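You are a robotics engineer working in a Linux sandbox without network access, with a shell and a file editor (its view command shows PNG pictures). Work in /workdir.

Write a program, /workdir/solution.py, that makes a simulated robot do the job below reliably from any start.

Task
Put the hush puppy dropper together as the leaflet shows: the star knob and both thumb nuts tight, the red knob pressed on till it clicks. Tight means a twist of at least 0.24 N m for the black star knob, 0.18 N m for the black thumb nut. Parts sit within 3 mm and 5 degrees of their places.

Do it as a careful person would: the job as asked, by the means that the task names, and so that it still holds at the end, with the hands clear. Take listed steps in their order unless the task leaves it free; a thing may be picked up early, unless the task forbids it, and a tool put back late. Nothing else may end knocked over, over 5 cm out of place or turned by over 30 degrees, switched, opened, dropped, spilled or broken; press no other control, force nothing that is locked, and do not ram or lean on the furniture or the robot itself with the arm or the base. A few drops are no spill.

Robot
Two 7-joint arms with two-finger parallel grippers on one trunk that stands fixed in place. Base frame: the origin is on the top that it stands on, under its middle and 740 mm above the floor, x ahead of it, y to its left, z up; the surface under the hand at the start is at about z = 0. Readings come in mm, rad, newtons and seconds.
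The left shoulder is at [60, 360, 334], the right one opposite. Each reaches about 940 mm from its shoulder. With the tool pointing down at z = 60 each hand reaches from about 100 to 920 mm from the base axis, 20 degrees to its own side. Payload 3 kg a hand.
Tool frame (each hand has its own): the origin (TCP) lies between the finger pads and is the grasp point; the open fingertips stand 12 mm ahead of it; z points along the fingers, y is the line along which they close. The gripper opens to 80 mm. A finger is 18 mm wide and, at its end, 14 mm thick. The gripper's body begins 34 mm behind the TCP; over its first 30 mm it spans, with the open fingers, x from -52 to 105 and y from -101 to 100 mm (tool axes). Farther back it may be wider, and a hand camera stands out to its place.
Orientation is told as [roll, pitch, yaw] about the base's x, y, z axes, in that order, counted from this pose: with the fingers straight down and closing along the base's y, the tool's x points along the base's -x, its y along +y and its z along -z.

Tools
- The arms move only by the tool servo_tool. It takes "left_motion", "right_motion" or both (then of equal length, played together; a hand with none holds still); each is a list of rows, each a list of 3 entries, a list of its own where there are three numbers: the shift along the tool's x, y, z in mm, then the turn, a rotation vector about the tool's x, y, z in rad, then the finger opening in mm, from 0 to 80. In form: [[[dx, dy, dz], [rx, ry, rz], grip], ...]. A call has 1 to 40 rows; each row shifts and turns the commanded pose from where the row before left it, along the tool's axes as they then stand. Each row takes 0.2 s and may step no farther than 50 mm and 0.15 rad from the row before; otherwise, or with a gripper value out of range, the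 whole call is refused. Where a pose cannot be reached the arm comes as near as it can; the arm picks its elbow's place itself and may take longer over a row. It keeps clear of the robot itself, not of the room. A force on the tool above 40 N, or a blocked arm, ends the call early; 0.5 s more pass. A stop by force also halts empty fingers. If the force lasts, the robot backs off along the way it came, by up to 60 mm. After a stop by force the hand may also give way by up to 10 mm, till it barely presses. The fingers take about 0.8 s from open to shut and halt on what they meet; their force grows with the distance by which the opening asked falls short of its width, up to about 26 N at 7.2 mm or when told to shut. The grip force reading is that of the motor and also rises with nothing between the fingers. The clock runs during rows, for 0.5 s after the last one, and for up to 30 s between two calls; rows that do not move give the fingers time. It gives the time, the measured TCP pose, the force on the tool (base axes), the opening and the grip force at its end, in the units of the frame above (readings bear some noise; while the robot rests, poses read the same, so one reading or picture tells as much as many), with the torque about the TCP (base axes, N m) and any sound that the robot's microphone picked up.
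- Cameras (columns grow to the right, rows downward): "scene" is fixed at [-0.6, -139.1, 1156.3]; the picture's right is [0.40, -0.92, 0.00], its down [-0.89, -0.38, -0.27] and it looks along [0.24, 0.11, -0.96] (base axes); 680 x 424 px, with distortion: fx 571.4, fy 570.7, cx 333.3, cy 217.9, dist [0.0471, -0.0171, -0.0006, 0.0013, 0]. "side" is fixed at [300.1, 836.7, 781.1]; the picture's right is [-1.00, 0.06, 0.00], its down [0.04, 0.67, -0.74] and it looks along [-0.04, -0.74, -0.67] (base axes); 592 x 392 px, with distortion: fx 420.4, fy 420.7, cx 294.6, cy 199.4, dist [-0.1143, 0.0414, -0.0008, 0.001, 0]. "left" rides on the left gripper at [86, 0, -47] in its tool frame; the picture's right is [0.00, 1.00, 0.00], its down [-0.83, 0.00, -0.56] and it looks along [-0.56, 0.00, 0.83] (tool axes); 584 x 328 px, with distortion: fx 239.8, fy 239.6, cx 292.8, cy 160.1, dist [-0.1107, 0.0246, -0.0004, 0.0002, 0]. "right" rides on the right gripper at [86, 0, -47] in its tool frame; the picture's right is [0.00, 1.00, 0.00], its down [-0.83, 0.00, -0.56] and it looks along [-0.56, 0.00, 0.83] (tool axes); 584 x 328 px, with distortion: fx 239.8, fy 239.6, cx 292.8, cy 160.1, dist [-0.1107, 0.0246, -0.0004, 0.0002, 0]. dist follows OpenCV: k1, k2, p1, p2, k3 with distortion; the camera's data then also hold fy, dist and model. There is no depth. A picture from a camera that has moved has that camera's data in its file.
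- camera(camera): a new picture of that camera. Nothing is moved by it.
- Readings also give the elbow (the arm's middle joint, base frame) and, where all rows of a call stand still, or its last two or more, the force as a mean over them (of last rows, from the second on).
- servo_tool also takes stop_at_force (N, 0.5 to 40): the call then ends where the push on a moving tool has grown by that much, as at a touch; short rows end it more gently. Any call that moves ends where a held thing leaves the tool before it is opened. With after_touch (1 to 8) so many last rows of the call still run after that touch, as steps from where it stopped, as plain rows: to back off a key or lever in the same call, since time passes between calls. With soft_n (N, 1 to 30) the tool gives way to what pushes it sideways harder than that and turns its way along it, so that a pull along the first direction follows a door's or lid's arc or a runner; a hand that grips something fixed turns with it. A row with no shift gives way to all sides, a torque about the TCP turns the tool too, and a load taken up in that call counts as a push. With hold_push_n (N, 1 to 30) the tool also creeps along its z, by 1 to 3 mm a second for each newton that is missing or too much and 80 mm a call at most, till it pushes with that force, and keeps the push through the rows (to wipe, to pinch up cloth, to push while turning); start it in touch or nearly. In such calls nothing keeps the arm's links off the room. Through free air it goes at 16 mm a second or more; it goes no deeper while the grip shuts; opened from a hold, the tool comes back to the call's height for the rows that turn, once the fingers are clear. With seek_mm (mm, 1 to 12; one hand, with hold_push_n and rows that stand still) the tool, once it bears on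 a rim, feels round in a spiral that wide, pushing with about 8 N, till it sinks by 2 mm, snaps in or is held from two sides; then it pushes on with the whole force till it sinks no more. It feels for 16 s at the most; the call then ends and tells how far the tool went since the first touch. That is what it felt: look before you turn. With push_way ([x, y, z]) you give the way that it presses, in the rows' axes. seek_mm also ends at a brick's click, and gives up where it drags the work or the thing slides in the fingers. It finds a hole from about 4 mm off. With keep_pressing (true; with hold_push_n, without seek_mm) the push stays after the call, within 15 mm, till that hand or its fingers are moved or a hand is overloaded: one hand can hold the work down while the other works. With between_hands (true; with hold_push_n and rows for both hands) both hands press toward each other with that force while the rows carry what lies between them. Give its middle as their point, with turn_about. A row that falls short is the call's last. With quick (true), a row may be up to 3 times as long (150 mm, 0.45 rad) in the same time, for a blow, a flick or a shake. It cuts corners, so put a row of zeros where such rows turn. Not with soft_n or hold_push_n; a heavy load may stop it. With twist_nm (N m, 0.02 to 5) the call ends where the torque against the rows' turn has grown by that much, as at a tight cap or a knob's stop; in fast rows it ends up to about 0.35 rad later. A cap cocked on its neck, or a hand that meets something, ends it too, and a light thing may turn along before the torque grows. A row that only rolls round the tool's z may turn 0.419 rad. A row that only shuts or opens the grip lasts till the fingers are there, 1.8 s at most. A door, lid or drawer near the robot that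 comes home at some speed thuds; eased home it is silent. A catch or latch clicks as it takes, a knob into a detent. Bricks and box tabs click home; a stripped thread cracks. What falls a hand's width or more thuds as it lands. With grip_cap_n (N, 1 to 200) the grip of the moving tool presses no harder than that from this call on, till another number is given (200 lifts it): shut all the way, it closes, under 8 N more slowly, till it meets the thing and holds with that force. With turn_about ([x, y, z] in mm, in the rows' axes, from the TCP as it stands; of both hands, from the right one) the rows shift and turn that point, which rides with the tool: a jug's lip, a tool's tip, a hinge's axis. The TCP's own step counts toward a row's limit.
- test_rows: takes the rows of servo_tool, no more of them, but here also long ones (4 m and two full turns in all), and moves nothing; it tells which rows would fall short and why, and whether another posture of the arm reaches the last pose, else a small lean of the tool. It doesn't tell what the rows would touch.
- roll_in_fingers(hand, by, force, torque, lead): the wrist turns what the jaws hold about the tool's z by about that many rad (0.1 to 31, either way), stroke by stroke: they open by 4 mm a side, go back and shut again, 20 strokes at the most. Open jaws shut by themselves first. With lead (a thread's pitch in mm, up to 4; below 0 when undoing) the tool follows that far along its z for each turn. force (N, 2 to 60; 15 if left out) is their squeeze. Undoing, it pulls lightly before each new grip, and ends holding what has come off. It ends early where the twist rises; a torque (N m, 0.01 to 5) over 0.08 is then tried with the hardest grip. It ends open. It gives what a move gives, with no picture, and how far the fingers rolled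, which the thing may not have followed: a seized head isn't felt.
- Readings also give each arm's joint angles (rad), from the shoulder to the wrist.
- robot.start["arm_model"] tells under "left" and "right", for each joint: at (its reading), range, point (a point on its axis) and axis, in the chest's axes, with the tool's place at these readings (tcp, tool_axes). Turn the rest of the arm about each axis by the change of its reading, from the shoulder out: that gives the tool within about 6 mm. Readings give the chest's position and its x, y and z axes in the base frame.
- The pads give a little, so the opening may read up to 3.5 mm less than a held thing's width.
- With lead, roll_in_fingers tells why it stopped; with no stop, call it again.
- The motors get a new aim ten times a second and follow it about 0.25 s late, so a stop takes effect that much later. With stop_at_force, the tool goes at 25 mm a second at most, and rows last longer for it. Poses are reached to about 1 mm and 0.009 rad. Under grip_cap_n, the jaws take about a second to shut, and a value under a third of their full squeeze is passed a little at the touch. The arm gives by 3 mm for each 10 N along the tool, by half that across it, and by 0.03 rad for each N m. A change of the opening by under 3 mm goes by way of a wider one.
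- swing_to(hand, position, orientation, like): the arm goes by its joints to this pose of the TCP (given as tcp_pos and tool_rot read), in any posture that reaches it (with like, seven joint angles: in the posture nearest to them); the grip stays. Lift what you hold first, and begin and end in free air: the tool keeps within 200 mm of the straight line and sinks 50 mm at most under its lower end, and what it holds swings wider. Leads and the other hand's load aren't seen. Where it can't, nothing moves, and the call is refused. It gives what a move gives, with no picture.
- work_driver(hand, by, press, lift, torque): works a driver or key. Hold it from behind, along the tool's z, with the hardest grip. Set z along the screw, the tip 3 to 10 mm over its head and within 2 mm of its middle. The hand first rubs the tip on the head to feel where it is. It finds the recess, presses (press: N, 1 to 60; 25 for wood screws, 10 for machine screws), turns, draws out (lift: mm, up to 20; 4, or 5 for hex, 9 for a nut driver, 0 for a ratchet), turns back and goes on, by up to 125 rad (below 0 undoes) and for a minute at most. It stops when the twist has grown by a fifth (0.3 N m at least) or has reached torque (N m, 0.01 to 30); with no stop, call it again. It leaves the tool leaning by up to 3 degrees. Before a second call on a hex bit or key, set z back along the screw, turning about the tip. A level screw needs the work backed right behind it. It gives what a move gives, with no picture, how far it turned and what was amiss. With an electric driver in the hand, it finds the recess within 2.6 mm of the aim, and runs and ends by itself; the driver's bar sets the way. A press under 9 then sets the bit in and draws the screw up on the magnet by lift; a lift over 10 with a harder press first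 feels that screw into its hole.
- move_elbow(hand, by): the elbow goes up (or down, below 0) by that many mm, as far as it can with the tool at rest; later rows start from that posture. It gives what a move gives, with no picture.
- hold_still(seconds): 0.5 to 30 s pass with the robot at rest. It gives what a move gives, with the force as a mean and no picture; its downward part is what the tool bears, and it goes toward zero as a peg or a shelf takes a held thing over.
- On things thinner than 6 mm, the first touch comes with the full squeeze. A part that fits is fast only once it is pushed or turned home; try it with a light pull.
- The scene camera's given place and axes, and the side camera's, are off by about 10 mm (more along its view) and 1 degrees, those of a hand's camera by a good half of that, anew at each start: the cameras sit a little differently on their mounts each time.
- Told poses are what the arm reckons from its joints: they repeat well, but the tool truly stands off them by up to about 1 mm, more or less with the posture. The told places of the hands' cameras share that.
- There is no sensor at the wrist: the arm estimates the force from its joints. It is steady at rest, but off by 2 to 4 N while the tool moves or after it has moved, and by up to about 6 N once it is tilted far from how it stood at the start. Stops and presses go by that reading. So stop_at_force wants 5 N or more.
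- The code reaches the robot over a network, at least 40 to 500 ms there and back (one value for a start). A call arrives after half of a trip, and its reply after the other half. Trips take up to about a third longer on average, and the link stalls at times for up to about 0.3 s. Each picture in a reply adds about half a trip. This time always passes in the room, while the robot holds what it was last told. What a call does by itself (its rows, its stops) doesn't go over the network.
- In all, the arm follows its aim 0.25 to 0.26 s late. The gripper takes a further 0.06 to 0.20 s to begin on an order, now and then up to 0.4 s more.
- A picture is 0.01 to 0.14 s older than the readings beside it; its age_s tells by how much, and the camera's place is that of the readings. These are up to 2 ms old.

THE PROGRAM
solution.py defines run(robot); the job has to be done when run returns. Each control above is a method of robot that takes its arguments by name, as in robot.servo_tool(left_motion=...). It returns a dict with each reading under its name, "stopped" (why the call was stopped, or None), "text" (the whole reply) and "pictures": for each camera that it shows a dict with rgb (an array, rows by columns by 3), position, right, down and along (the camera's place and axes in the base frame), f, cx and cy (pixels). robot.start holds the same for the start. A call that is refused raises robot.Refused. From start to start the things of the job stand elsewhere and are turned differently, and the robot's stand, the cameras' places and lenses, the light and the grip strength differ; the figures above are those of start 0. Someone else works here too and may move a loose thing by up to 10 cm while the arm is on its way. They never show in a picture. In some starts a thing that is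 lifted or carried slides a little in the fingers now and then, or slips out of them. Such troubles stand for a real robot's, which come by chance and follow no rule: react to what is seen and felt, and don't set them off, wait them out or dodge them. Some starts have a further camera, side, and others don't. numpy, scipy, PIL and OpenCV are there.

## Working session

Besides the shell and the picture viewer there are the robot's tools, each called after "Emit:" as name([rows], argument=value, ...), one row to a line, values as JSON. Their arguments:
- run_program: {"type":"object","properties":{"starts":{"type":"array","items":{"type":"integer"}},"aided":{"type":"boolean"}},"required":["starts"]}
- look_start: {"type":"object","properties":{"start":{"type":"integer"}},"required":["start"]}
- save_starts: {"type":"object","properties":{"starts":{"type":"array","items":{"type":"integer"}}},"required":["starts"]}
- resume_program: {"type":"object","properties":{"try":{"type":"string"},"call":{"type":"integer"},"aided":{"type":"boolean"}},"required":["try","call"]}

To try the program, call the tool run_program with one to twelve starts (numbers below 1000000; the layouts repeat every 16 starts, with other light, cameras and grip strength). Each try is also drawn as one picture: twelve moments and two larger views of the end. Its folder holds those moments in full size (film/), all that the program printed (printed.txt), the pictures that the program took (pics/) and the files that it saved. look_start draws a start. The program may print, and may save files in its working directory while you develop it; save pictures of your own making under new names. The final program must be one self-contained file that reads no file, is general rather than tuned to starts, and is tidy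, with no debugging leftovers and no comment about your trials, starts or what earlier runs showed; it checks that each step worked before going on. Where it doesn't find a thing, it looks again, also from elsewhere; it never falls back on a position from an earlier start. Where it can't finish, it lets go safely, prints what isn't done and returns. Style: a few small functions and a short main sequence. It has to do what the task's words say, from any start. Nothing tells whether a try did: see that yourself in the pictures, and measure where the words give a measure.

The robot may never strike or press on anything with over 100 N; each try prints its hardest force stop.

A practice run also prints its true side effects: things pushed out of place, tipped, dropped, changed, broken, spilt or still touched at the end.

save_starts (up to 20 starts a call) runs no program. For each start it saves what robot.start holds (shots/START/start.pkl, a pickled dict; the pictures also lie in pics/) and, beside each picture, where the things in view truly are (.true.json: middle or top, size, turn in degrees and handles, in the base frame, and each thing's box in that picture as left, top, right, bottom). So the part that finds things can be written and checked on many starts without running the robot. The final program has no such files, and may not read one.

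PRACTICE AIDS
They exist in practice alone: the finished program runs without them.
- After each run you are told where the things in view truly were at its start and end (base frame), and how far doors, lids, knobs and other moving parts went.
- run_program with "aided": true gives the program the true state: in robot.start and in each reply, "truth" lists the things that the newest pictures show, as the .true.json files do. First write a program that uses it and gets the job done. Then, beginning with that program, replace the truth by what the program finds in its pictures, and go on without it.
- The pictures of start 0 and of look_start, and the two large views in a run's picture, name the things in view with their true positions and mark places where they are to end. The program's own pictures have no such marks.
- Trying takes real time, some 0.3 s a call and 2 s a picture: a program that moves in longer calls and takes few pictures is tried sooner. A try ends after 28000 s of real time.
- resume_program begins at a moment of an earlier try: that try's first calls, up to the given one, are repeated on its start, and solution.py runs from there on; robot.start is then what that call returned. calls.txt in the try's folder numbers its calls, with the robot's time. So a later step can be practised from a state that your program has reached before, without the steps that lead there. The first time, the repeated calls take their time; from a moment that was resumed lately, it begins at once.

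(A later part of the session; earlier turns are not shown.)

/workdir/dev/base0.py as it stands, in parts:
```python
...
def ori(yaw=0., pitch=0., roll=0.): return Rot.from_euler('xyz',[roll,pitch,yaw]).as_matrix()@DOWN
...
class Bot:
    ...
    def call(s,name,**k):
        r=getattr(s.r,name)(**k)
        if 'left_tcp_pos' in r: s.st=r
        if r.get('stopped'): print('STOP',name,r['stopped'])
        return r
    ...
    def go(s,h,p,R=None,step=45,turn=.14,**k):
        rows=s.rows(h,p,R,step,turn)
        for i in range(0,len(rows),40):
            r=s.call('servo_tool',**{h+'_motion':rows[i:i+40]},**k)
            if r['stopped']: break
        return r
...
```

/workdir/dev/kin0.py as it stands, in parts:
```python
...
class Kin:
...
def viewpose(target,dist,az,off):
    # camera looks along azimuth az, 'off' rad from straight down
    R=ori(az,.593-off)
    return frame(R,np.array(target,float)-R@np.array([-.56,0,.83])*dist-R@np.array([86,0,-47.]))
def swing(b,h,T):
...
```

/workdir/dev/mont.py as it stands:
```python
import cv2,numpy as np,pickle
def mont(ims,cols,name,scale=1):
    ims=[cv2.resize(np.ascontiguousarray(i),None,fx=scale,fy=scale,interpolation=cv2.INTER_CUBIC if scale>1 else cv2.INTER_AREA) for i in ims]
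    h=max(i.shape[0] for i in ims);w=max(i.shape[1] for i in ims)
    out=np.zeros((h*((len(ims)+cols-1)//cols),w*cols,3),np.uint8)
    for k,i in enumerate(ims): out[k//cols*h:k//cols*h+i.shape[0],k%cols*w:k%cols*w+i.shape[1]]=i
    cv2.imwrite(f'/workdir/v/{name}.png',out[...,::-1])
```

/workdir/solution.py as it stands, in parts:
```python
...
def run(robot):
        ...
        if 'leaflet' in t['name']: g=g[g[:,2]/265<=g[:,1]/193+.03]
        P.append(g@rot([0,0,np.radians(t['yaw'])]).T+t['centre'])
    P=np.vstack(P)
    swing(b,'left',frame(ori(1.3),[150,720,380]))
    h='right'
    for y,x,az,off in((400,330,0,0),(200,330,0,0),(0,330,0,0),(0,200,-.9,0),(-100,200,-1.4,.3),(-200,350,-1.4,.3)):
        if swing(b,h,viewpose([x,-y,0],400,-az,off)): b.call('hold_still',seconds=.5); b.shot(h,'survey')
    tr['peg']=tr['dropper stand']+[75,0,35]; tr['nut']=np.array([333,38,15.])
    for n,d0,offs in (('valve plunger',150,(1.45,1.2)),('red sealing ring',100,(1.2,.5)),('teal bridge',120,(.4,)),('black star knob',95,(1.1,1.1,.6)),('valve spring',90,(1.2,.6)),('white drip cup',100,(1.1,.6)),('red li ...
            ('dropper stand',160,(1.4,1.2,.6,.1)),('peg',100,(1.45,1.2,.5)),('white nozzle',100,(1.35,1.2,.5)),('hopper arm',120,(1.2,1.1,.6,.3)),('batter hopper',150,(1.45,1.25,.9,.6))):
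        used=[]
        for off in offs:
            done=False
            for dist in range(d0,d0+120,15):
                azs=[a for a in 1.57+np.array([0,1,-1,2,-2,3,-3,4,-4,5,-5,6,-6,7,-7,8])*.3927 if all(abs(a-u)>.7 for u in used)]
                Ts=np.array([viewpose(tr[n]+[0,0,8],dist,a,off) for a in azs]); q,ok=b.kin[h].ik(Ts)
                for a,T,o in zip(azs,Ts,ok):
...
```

View /workdir/v/a.png

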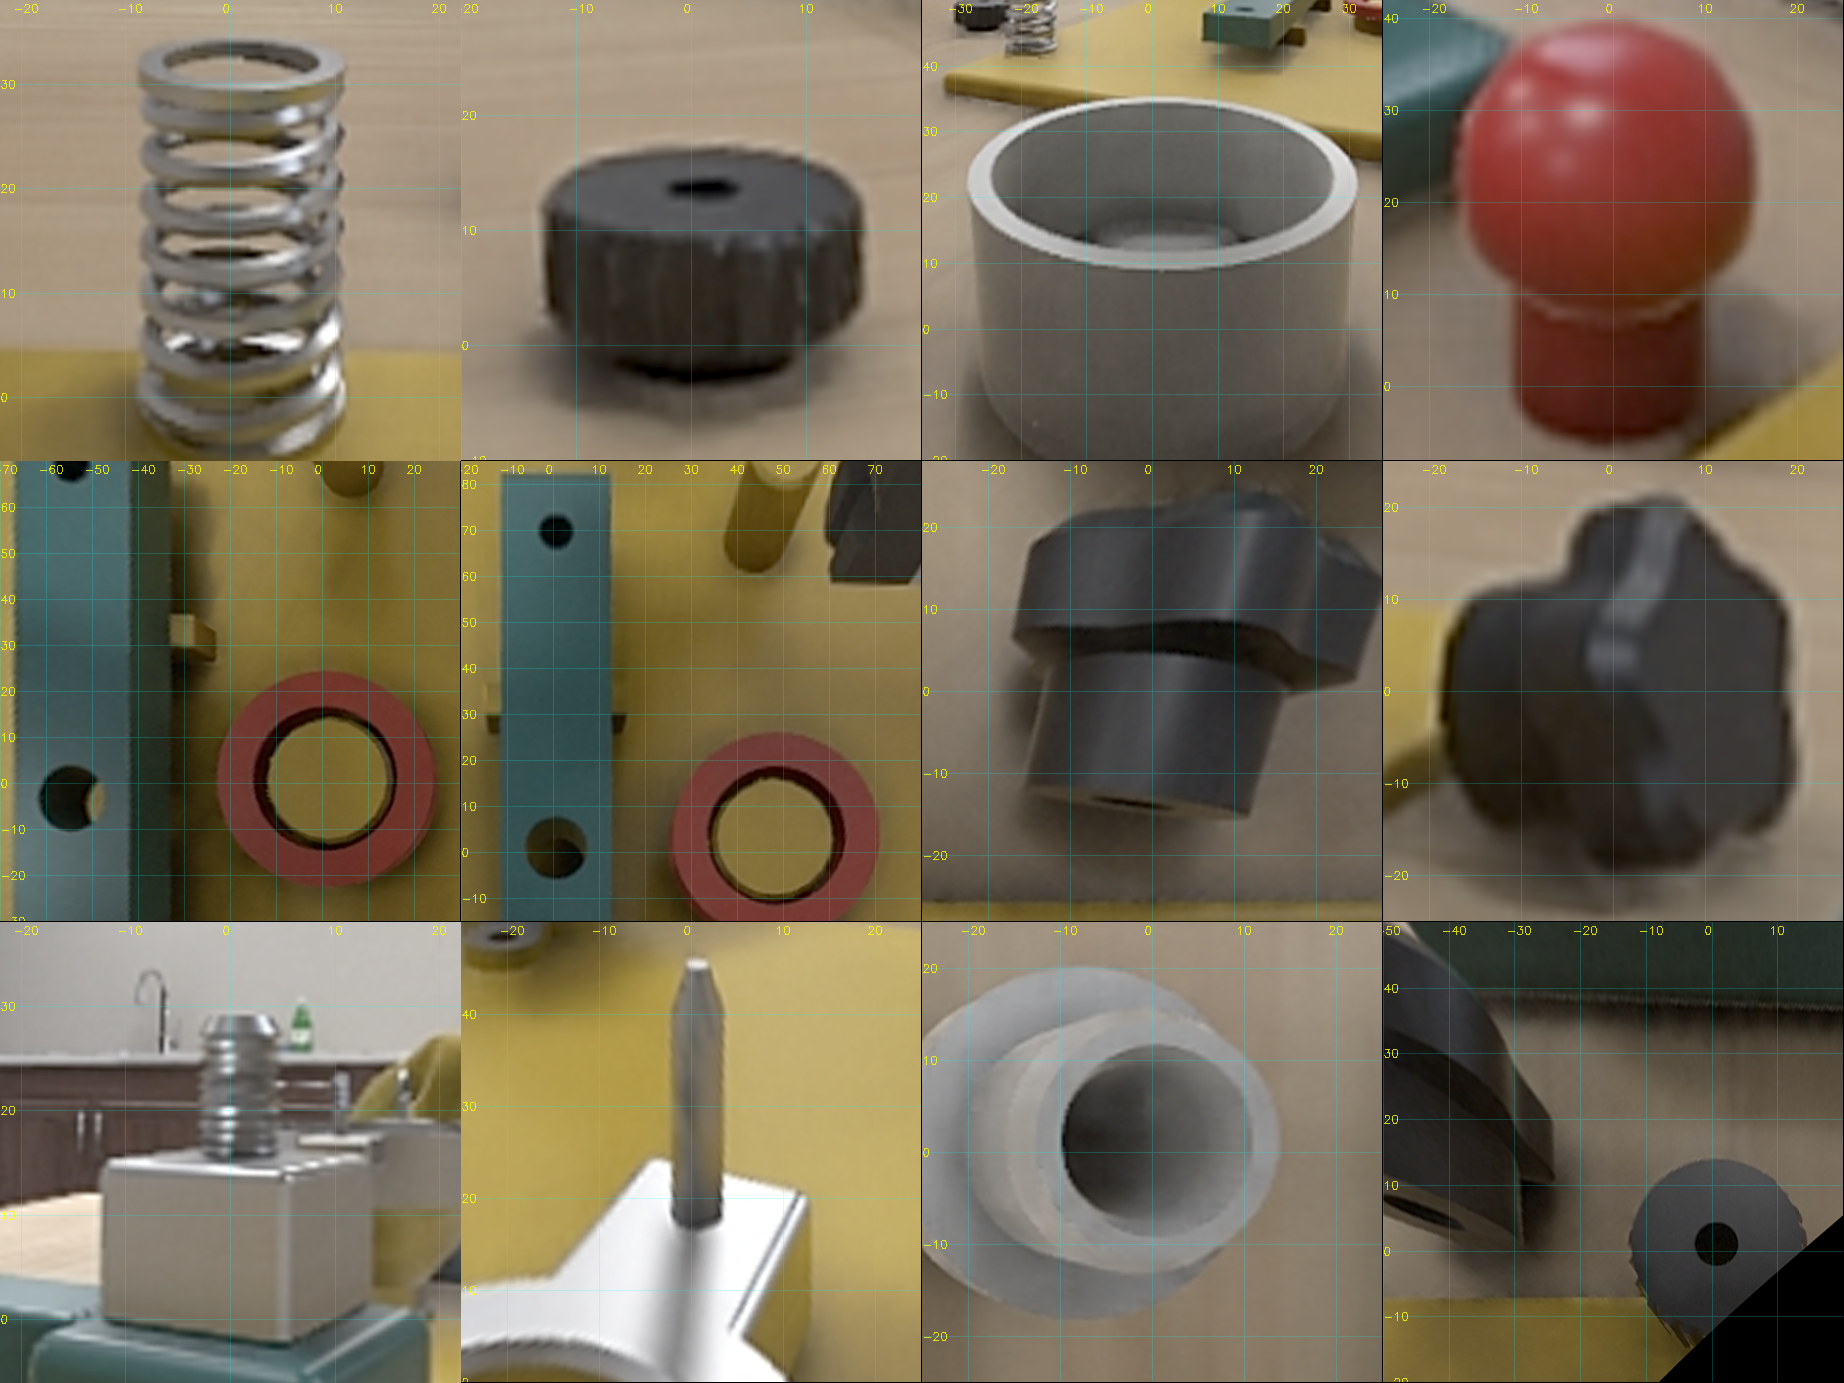

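```bash
cd /workdir; df -h . | tail -1; mkdir -p src
cat > src/10_head.py <<'E'
"""Assembles the hush puppy dropper in the order of its leaflet.

The hand cameras are calibrated on a survey of the table. Parts are found by fitting
their shapes to the pictures, and are measured again before each grasp, in the hand
and once seated. Lengths are in mm, angles in rad, poses are 4 x 4 matrices.
"""
from functools import cached_property
from itertools import combinations, product

import cv2
import numpy as np
from scipy import ndimage
from scipy.optimize import least_squares
from scipy.spatial import cKDTree
from scipy.spatial.transform import Rotation

X, Y, Z = np.eye(3)
DOWN = np.diag([-1.0, 1.0, -1.0, 1.0])
norm = np.linalg.norm


class Setback(Exception):
    """An action did not have the intended result."""


# ---------------------------------------------------------------- geometry

def frame(axes, origin):
    axes, origin = np.asarray(axes, float), np.asarray(origin, float)
    pose = np.zeros(np.broadcast_shapes(axes.shape[:-2], origin.shape[:-1]) + (4, 4))
    pose[..., :3, :3], pose[..., :3, 3], pose[..., 3, 3] = axes, origin, 1
    return pose


def shift(offset):
    return frame(np.eye(3), offset)


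def turn(vector, about=(0, 0, 0)):
    axes = Rotation.from_rotvec(vector).as_matrix()
    return frame(axes, about - axes @ about)


def turn_vector(pose):
    return Rotation.from_matrix(pose[..., :3, :3]).as_rotvec()


def inverse(pose):
    return np.linalg.inv(pose)


def apply(pose, points):
    return np.asarray(points) @ pose[:3, :3].T + pose[:3, 3]


def unit(vectors):
    return vectors / np.maximum(norm(vectors, axis=-1, keepdims=True), 1e-9)


def angles(count):
    return np.arange(count) * 2 * np.pi / count


def lean(pose):
    """The angle between a pose's z axis and the vertical."""
    return np.arccos(np.clip(pose[..., 2, 2], -1, 1))


def between(start, end, fractions):
    """Poses on the straight way from start to end."""
    fractions = np.asarray(fractions)[..., None]
    poses = start @ turn(fractions * turn_vector(inverse(start) @ end))
    poses[..., :3, 3] += fractions * (end[:3, 3] - start[:3, 3])
    return poses


def steps(start, end, length, angle):
    """The way from start to end, cut into steps of at most this length and angle."""
    change = inverse(start) @ end
    count = int(max(norm(change[:3, 3]) / length, norm(turn_vector(change)) / angle)) + 1
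    return between(start, end, np.arange(1, count + 1) / count)


E
cat > src/20_shapes.py <<'E'
# ---------------------------------------------------------------- shapes

def circle(radius, turns=angles(36)):
    return np.column_stack([radius * np.cos(turns), radius * np.sin(turns)])


def rectangle(x0, x1, y0, y1):
    return np.array([(x0, y0), (x1, y0), (x1, y1), (x0, y1)], float)


def loft(*levels):
    """A solid through counter-clockwise outlines, given as (outline, z) from the bottom up."""
    return np.array([np.column_stack([outline, np.full(len(outline), z)]) for outline, z in levels])


def prism(outline, z0, z1):
    return loft((outline, z0), (outline, z1))


def block(x0, x1, y0, y1, z0, z1):
    return prism(rectangle(x0, x1, y0, y1), z0, z1)


def turned(*profile, at=(0, 0)):
    return loft(*[(circle(radius) + at, z) for radius, z in profile])


def edge_pieces(solid, outward):
    """Short pieces of a solid's edges: middle, extent and the normals of both faces."""
    around, upward = np.roll(solid, -1, 1) - solid, np.diff(solid, axis=0)
    sides = outward * unit(np.cross(around[:-1] + around[1:], upward))
    cap = np.broadcast_to(Z, sides[:1].shape)
    faces = np.concatenate([-cap, sides, cap])
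    edges = np.concatenate([np.stack([solid, around, faces[:-1], faces[1:]], 2),
                            np.stack([solid[:-1], upward, np.roll(sides, 1, 1), sides], 2)])
    for start, extent, first, second in edges.reshape(-1, 4, 3):
        count = int(norm(extent) / 2.5) + 1
        for index in range(count):
            yield start + extent * (index + 0.5) / count, extent / count, first, second


class Shape:
    """A rigid shape: its edges, the 1 mm cells that it fills and points on its surface."""

    def __init__(self, *solids, hollows=()):
        corners = np.concatenate([solid.reshape(-1, 3) for solid in solids])
        self.low = np.floor(corners.min(0)) - 1
        self.cells = np.zeros(np.ceil(corners.max(0) - self.low).astype(int) + 1, bool)
        for solid, filled in [(s, True) for s in solids] + [(h, False) for h in hollows]:
            self._fill(solid, filled)
        self.edges = np.array([piece for solid in solids for piece in edge_pieces(solid, 1)]
                              + [piece for hollow in hollows for piece in edge_pieces(hollow, -1)])
        self.centre = np.argwhere(self.cells).mean(0) + self.low + 0.5
        self.radius = norm(corners - self.centre, axis=1).max()
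        skin = np.argwhere(self.cells & ~ndimage.binary_erosion(self.cells))
        skin = np.random.default_rng(0).permutation(skin)
        self.skin = skin[np.sort(np.unique(skin // 4, axis=0, return_index=True)[1])] + self.low + 0.5

    def _fill(self, solid, filled):
        solid = solid - self.low
        for lower, upper in zip(solid, solid[1:]):
            for level in range(round(lower[0, 2]), round(upper[0, 2])):
                share = np.clip((level + 0.5 - lower[0, 2]) / (upper[0, 2] - lower[0, 2]), 0, 1)
                outline = 5 * (lower + share * (upper - lower))[:, 1::-1]
                fine = np.zeros(5 * np.array(self.cells.shape[:2]), np.uint8)
                cv2.fillPoly(fine, [outline.astype(np.int32)], 1)
                self.cells[fine[2::5, 2::5] > 0, level] = filled

    def contains(self, points):
        index = np.moveaxis((points - self.low).astype(np.int32), -1, 0)
        return self.cells.ravel()[np.ravel_multi_index(index, self.cells.shape, mode="clip")]

    def hides(self, points, eye):
        """Which points cannot be seen from the eye; both are given in the shape's frame."""
        ways = unit(eye - points)
        nearest = ((self.centre - points) * ways).sum(1)
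        near = norm(points + np.maximum(nearest, 0)[:, None] * ways - self.centre, axis=1) < self.radius
        along = np.maximum(nearest[near] - self.radius, 0)[:, None] + np.arange(0, 2 * self.radius, 2.0)
        near[near] = self.contains(points[near, None] + along[..., None] * ways[near, None]).any(1)
        return near


def arm_outline():
    half = np.vstack([circle(25, np.linspace(-1.48, -0.41, 7)), [(50, -10), (50, 10)],
                      circle(25, np.linspace(0.41, 0.8, 3)), [(17.5, 124)]])
    return np.vstack([half, half[::-1] * (-1, 1)])


def star_outline(mean_radius):
    return circle(mean_radius + 1.6 * np.cos(5 * angles(60)), angles(60))


def ball_profile(radius, height):
    return [(radius * np.cos(a), height + radius * np.sin(a)) for a in np.linspace(-0.9, 1.4, 12)]


SHAPES = {
    "stand": Shape(
        block(-65, 65, -60, 130, 0, 12), block(-15, 15, 90, 120, 12, 88), block(-10, 10, 95, 115, 88, 103),
        loft((rectangle(-8, 8, 89, 90), 38), (rectangle(-8, 8, 30, 90), 78), (rectangle(-8, 8, 30, 90), 88)),
        turned((3.8, 103), (3.8, 117), at=(0, 105)), turned((33.5, 12), (33.5, 17)),
        hollows=[turned((29.5, 12), (29.5, 17))]),
    "cup": Shape(turned((28.5, 0), (28.5, 26)), hollows=[turned((25.3, 3), (25.3, 26))]),
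    "arm": Shape(
        prism(arm_outline(), 0, 16), *[turned((2.7, 16), (2.7, 38), (1.2, 44), at=(x, 0)) for x in (-37, 37)],
        hollows=[turned((16.6, 0), (16.6, 15), (17.6, 16)), block(-10.6, 10.6, 94.4, 115.6, 0, 16)]),
    "star knob": Shape(
        turned((13, 0), (13, 15)),
        loft((star_outline(16.4), 15), (star_outline(16.4), 26), (star_outline(15), 28)),
        hollows=[turned((4.3, 0), (4.3, 15))]),
    "nozzle": Shape(
        turned((13, 0), (16, 10), (16, 32), (23, 32), (23, 41), (15, 41), (15, 53), (13, 56)),
        hollows=[turned((9, 0), (10.4, 56))]),
    "ring": Shape(turned((23.5, 0), (23.5, 5)), hollows=[turned((15.5, 0), (15.5, 5))]),
    "hopper": Shape(
        turned((24, 0), (24, 6), (19.5, 6), (19.5, 14), (52, 50), (52, 80)),
        block(51, 82, -13, 13, 68, 80), block(-82, -51, -13, 13, 68, 80), block(-37, 37, -7, 7, 0, 6),
        *[turned((3, 80), (3, 103), at=(x, 0)) for x in (-70, 70)],
        *[turned((8, 0), (8, 6), at=(x, 0)) for x in (-37, 37)],
        hollows=[turned((15.6, 0), (15.6, 15), (49, 51), (49, 80))]),
    "plunger": Shape(turned((6, 0), (9, 6), (9, 18), (14, 19), (14, 26), (7, 34), (6, 34), (6, 55), (10.5, 55),
                            (10.5, 59), (6, 59), (6, 116), (3.5, 116), (3.5, 125), (2, 128))),
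    "spring": Shape(turned((9.7, 0), (9.7, 32.5)), hollows=[turned((7.2, 0), (7.2, 32.5))]),
    "bridge": Shape(block(-82, 82, -12, 12, 0, 10),
                    hollows=[turned((r, 0), (r, 10), at=(x, 0)) for x, r in ((-70, 3.6), (0, 6.7), (70, 3.6))]),
    "thumb nut": Shape(turned((9.5, 0), (9.5, 4), (13.7, 4), (13.7, 14)), hollows=[turned((3.3, 0), (3.3, 14))]),
    "red knob": Shape(turned((10, 0), *ball_profile(16, 21.3)), hollows=[turned((3.7, 0), (3.7, 13))]),
    "finger": Shape(loft((rectangle(-13, 13, 10, 29), -40), (rectangle(-13, 13, 10, 29), -24),
                         (rectangle(-10.5, 10.5, -2, 19), -9), (rectangle(-10, 10, -2, 16), 13))),
}


E
cat > dev/spy.py <<'E'


# ---- dev harness
import pickle as _pk, time as _tm, traceback as _tb, builtins as _bi
np.set_printoptions(precision=2, suppress=True, linewidth=220)
_LF = None
_NOW = [0, 0.0]
def print(*a):
    global _LF
    if _LF is None: _LF = open('log.txt', 'w')
    _LF.write(f'[{_NOW[0]} {_NOW[1]:.0f}] ' + ' '.join(map(str, a)) + '\n'); _LF.flush()
class _Spy:
    def __init__(s, robot):
        s._r = robot; s.start = robot.start; s.Refused = robot.Refused; s._f = open('calls.pkl', 'wb'); s.truth = robot.start.get('truth')
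        s._put('start', {}, robot.start)
    def _put(s, name, k, r):
        if isinstance(r, dict):
            if r.get('truth'): s.truth = r['truth']
            r = dict(r); r['pictures'] = {c: {a: b for a, b in p.items() if a != 'rgb'} for c, p in r.get('pictures', {}).items()}
        _pk.dump((name, k, r), s._f); s._f.flush()
    def __getattr__(s, name):
        def f(**k):
            _NOW[0] += 1
            try: r = getattr(s._r, name)(**k)
            except s.Refused as e:
                s._put(name, k, str(e)); print('REFUSED', name, str(e)[:90], np.round(k.get('position', 0))); raise
            _NOW[1] = r.get('time_s', _NOW[1])
            if r.get('stopped'): print('STOP', name, r['stopped'][:150])
            s._put(name, k, r); return r
        return f
def run(robot, _run=run):
    t, c = _tm.time(), _tm.process_time()
    try: _run(_Spy(robot))
    except Exception: print(_tb.format_exc()); _bi.print(_tb.format_exc()[-600:])
    import resource
    print('END wall', round(_tm.time() - t), 'cpu', round(_tm.process_time() - c), 'MB', resource.getrusage(0).ru_maxrss // 1024)
E
cat > dev/e5.py <<'E'
def run(robot):
    b=Bot(robot); b.kin={h:Kin(robot.start,h) for h in('left','right')}
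    import os; print(os.cpu_count(), os.getcwd(), time.time())
    park={'left':frame(ori(.4),[390,510,380]),'right':frame(ori(-.3),[400,-470,380])}
    for h in park: b.go(h,np.r_[b.pose(h)[0][:2],380])
    for h in sorted(park,key=lambda h:-abs(b.pose(h)[0][1])): swing(b,h,park[h])
    for h,sg in(('right',-1),('left',1)):
        for x,y,az,off,d in((330,450,0,0,400),(350,200,.9,.3,370),(450,50,-.3,.5,360),(420,250,-1.6,0,400),(200,0,-1,0,380),(230,-200,-1.6,.45,380),(230,150,-2.8,.6,380)):
            if swing(b,h,viewpose([x,sg*y,0],d,sg*az,off)): b.call('hold_still',seconds=.5); b.call('camera',camera=h)
        swing(b,h,park[h])
E
cat dev/base0.py dev/kin0.py dev/e5.py dev/spy.py > solution.py
```

```text
/dev/vda        252G  1.7G   80G   2% /
```

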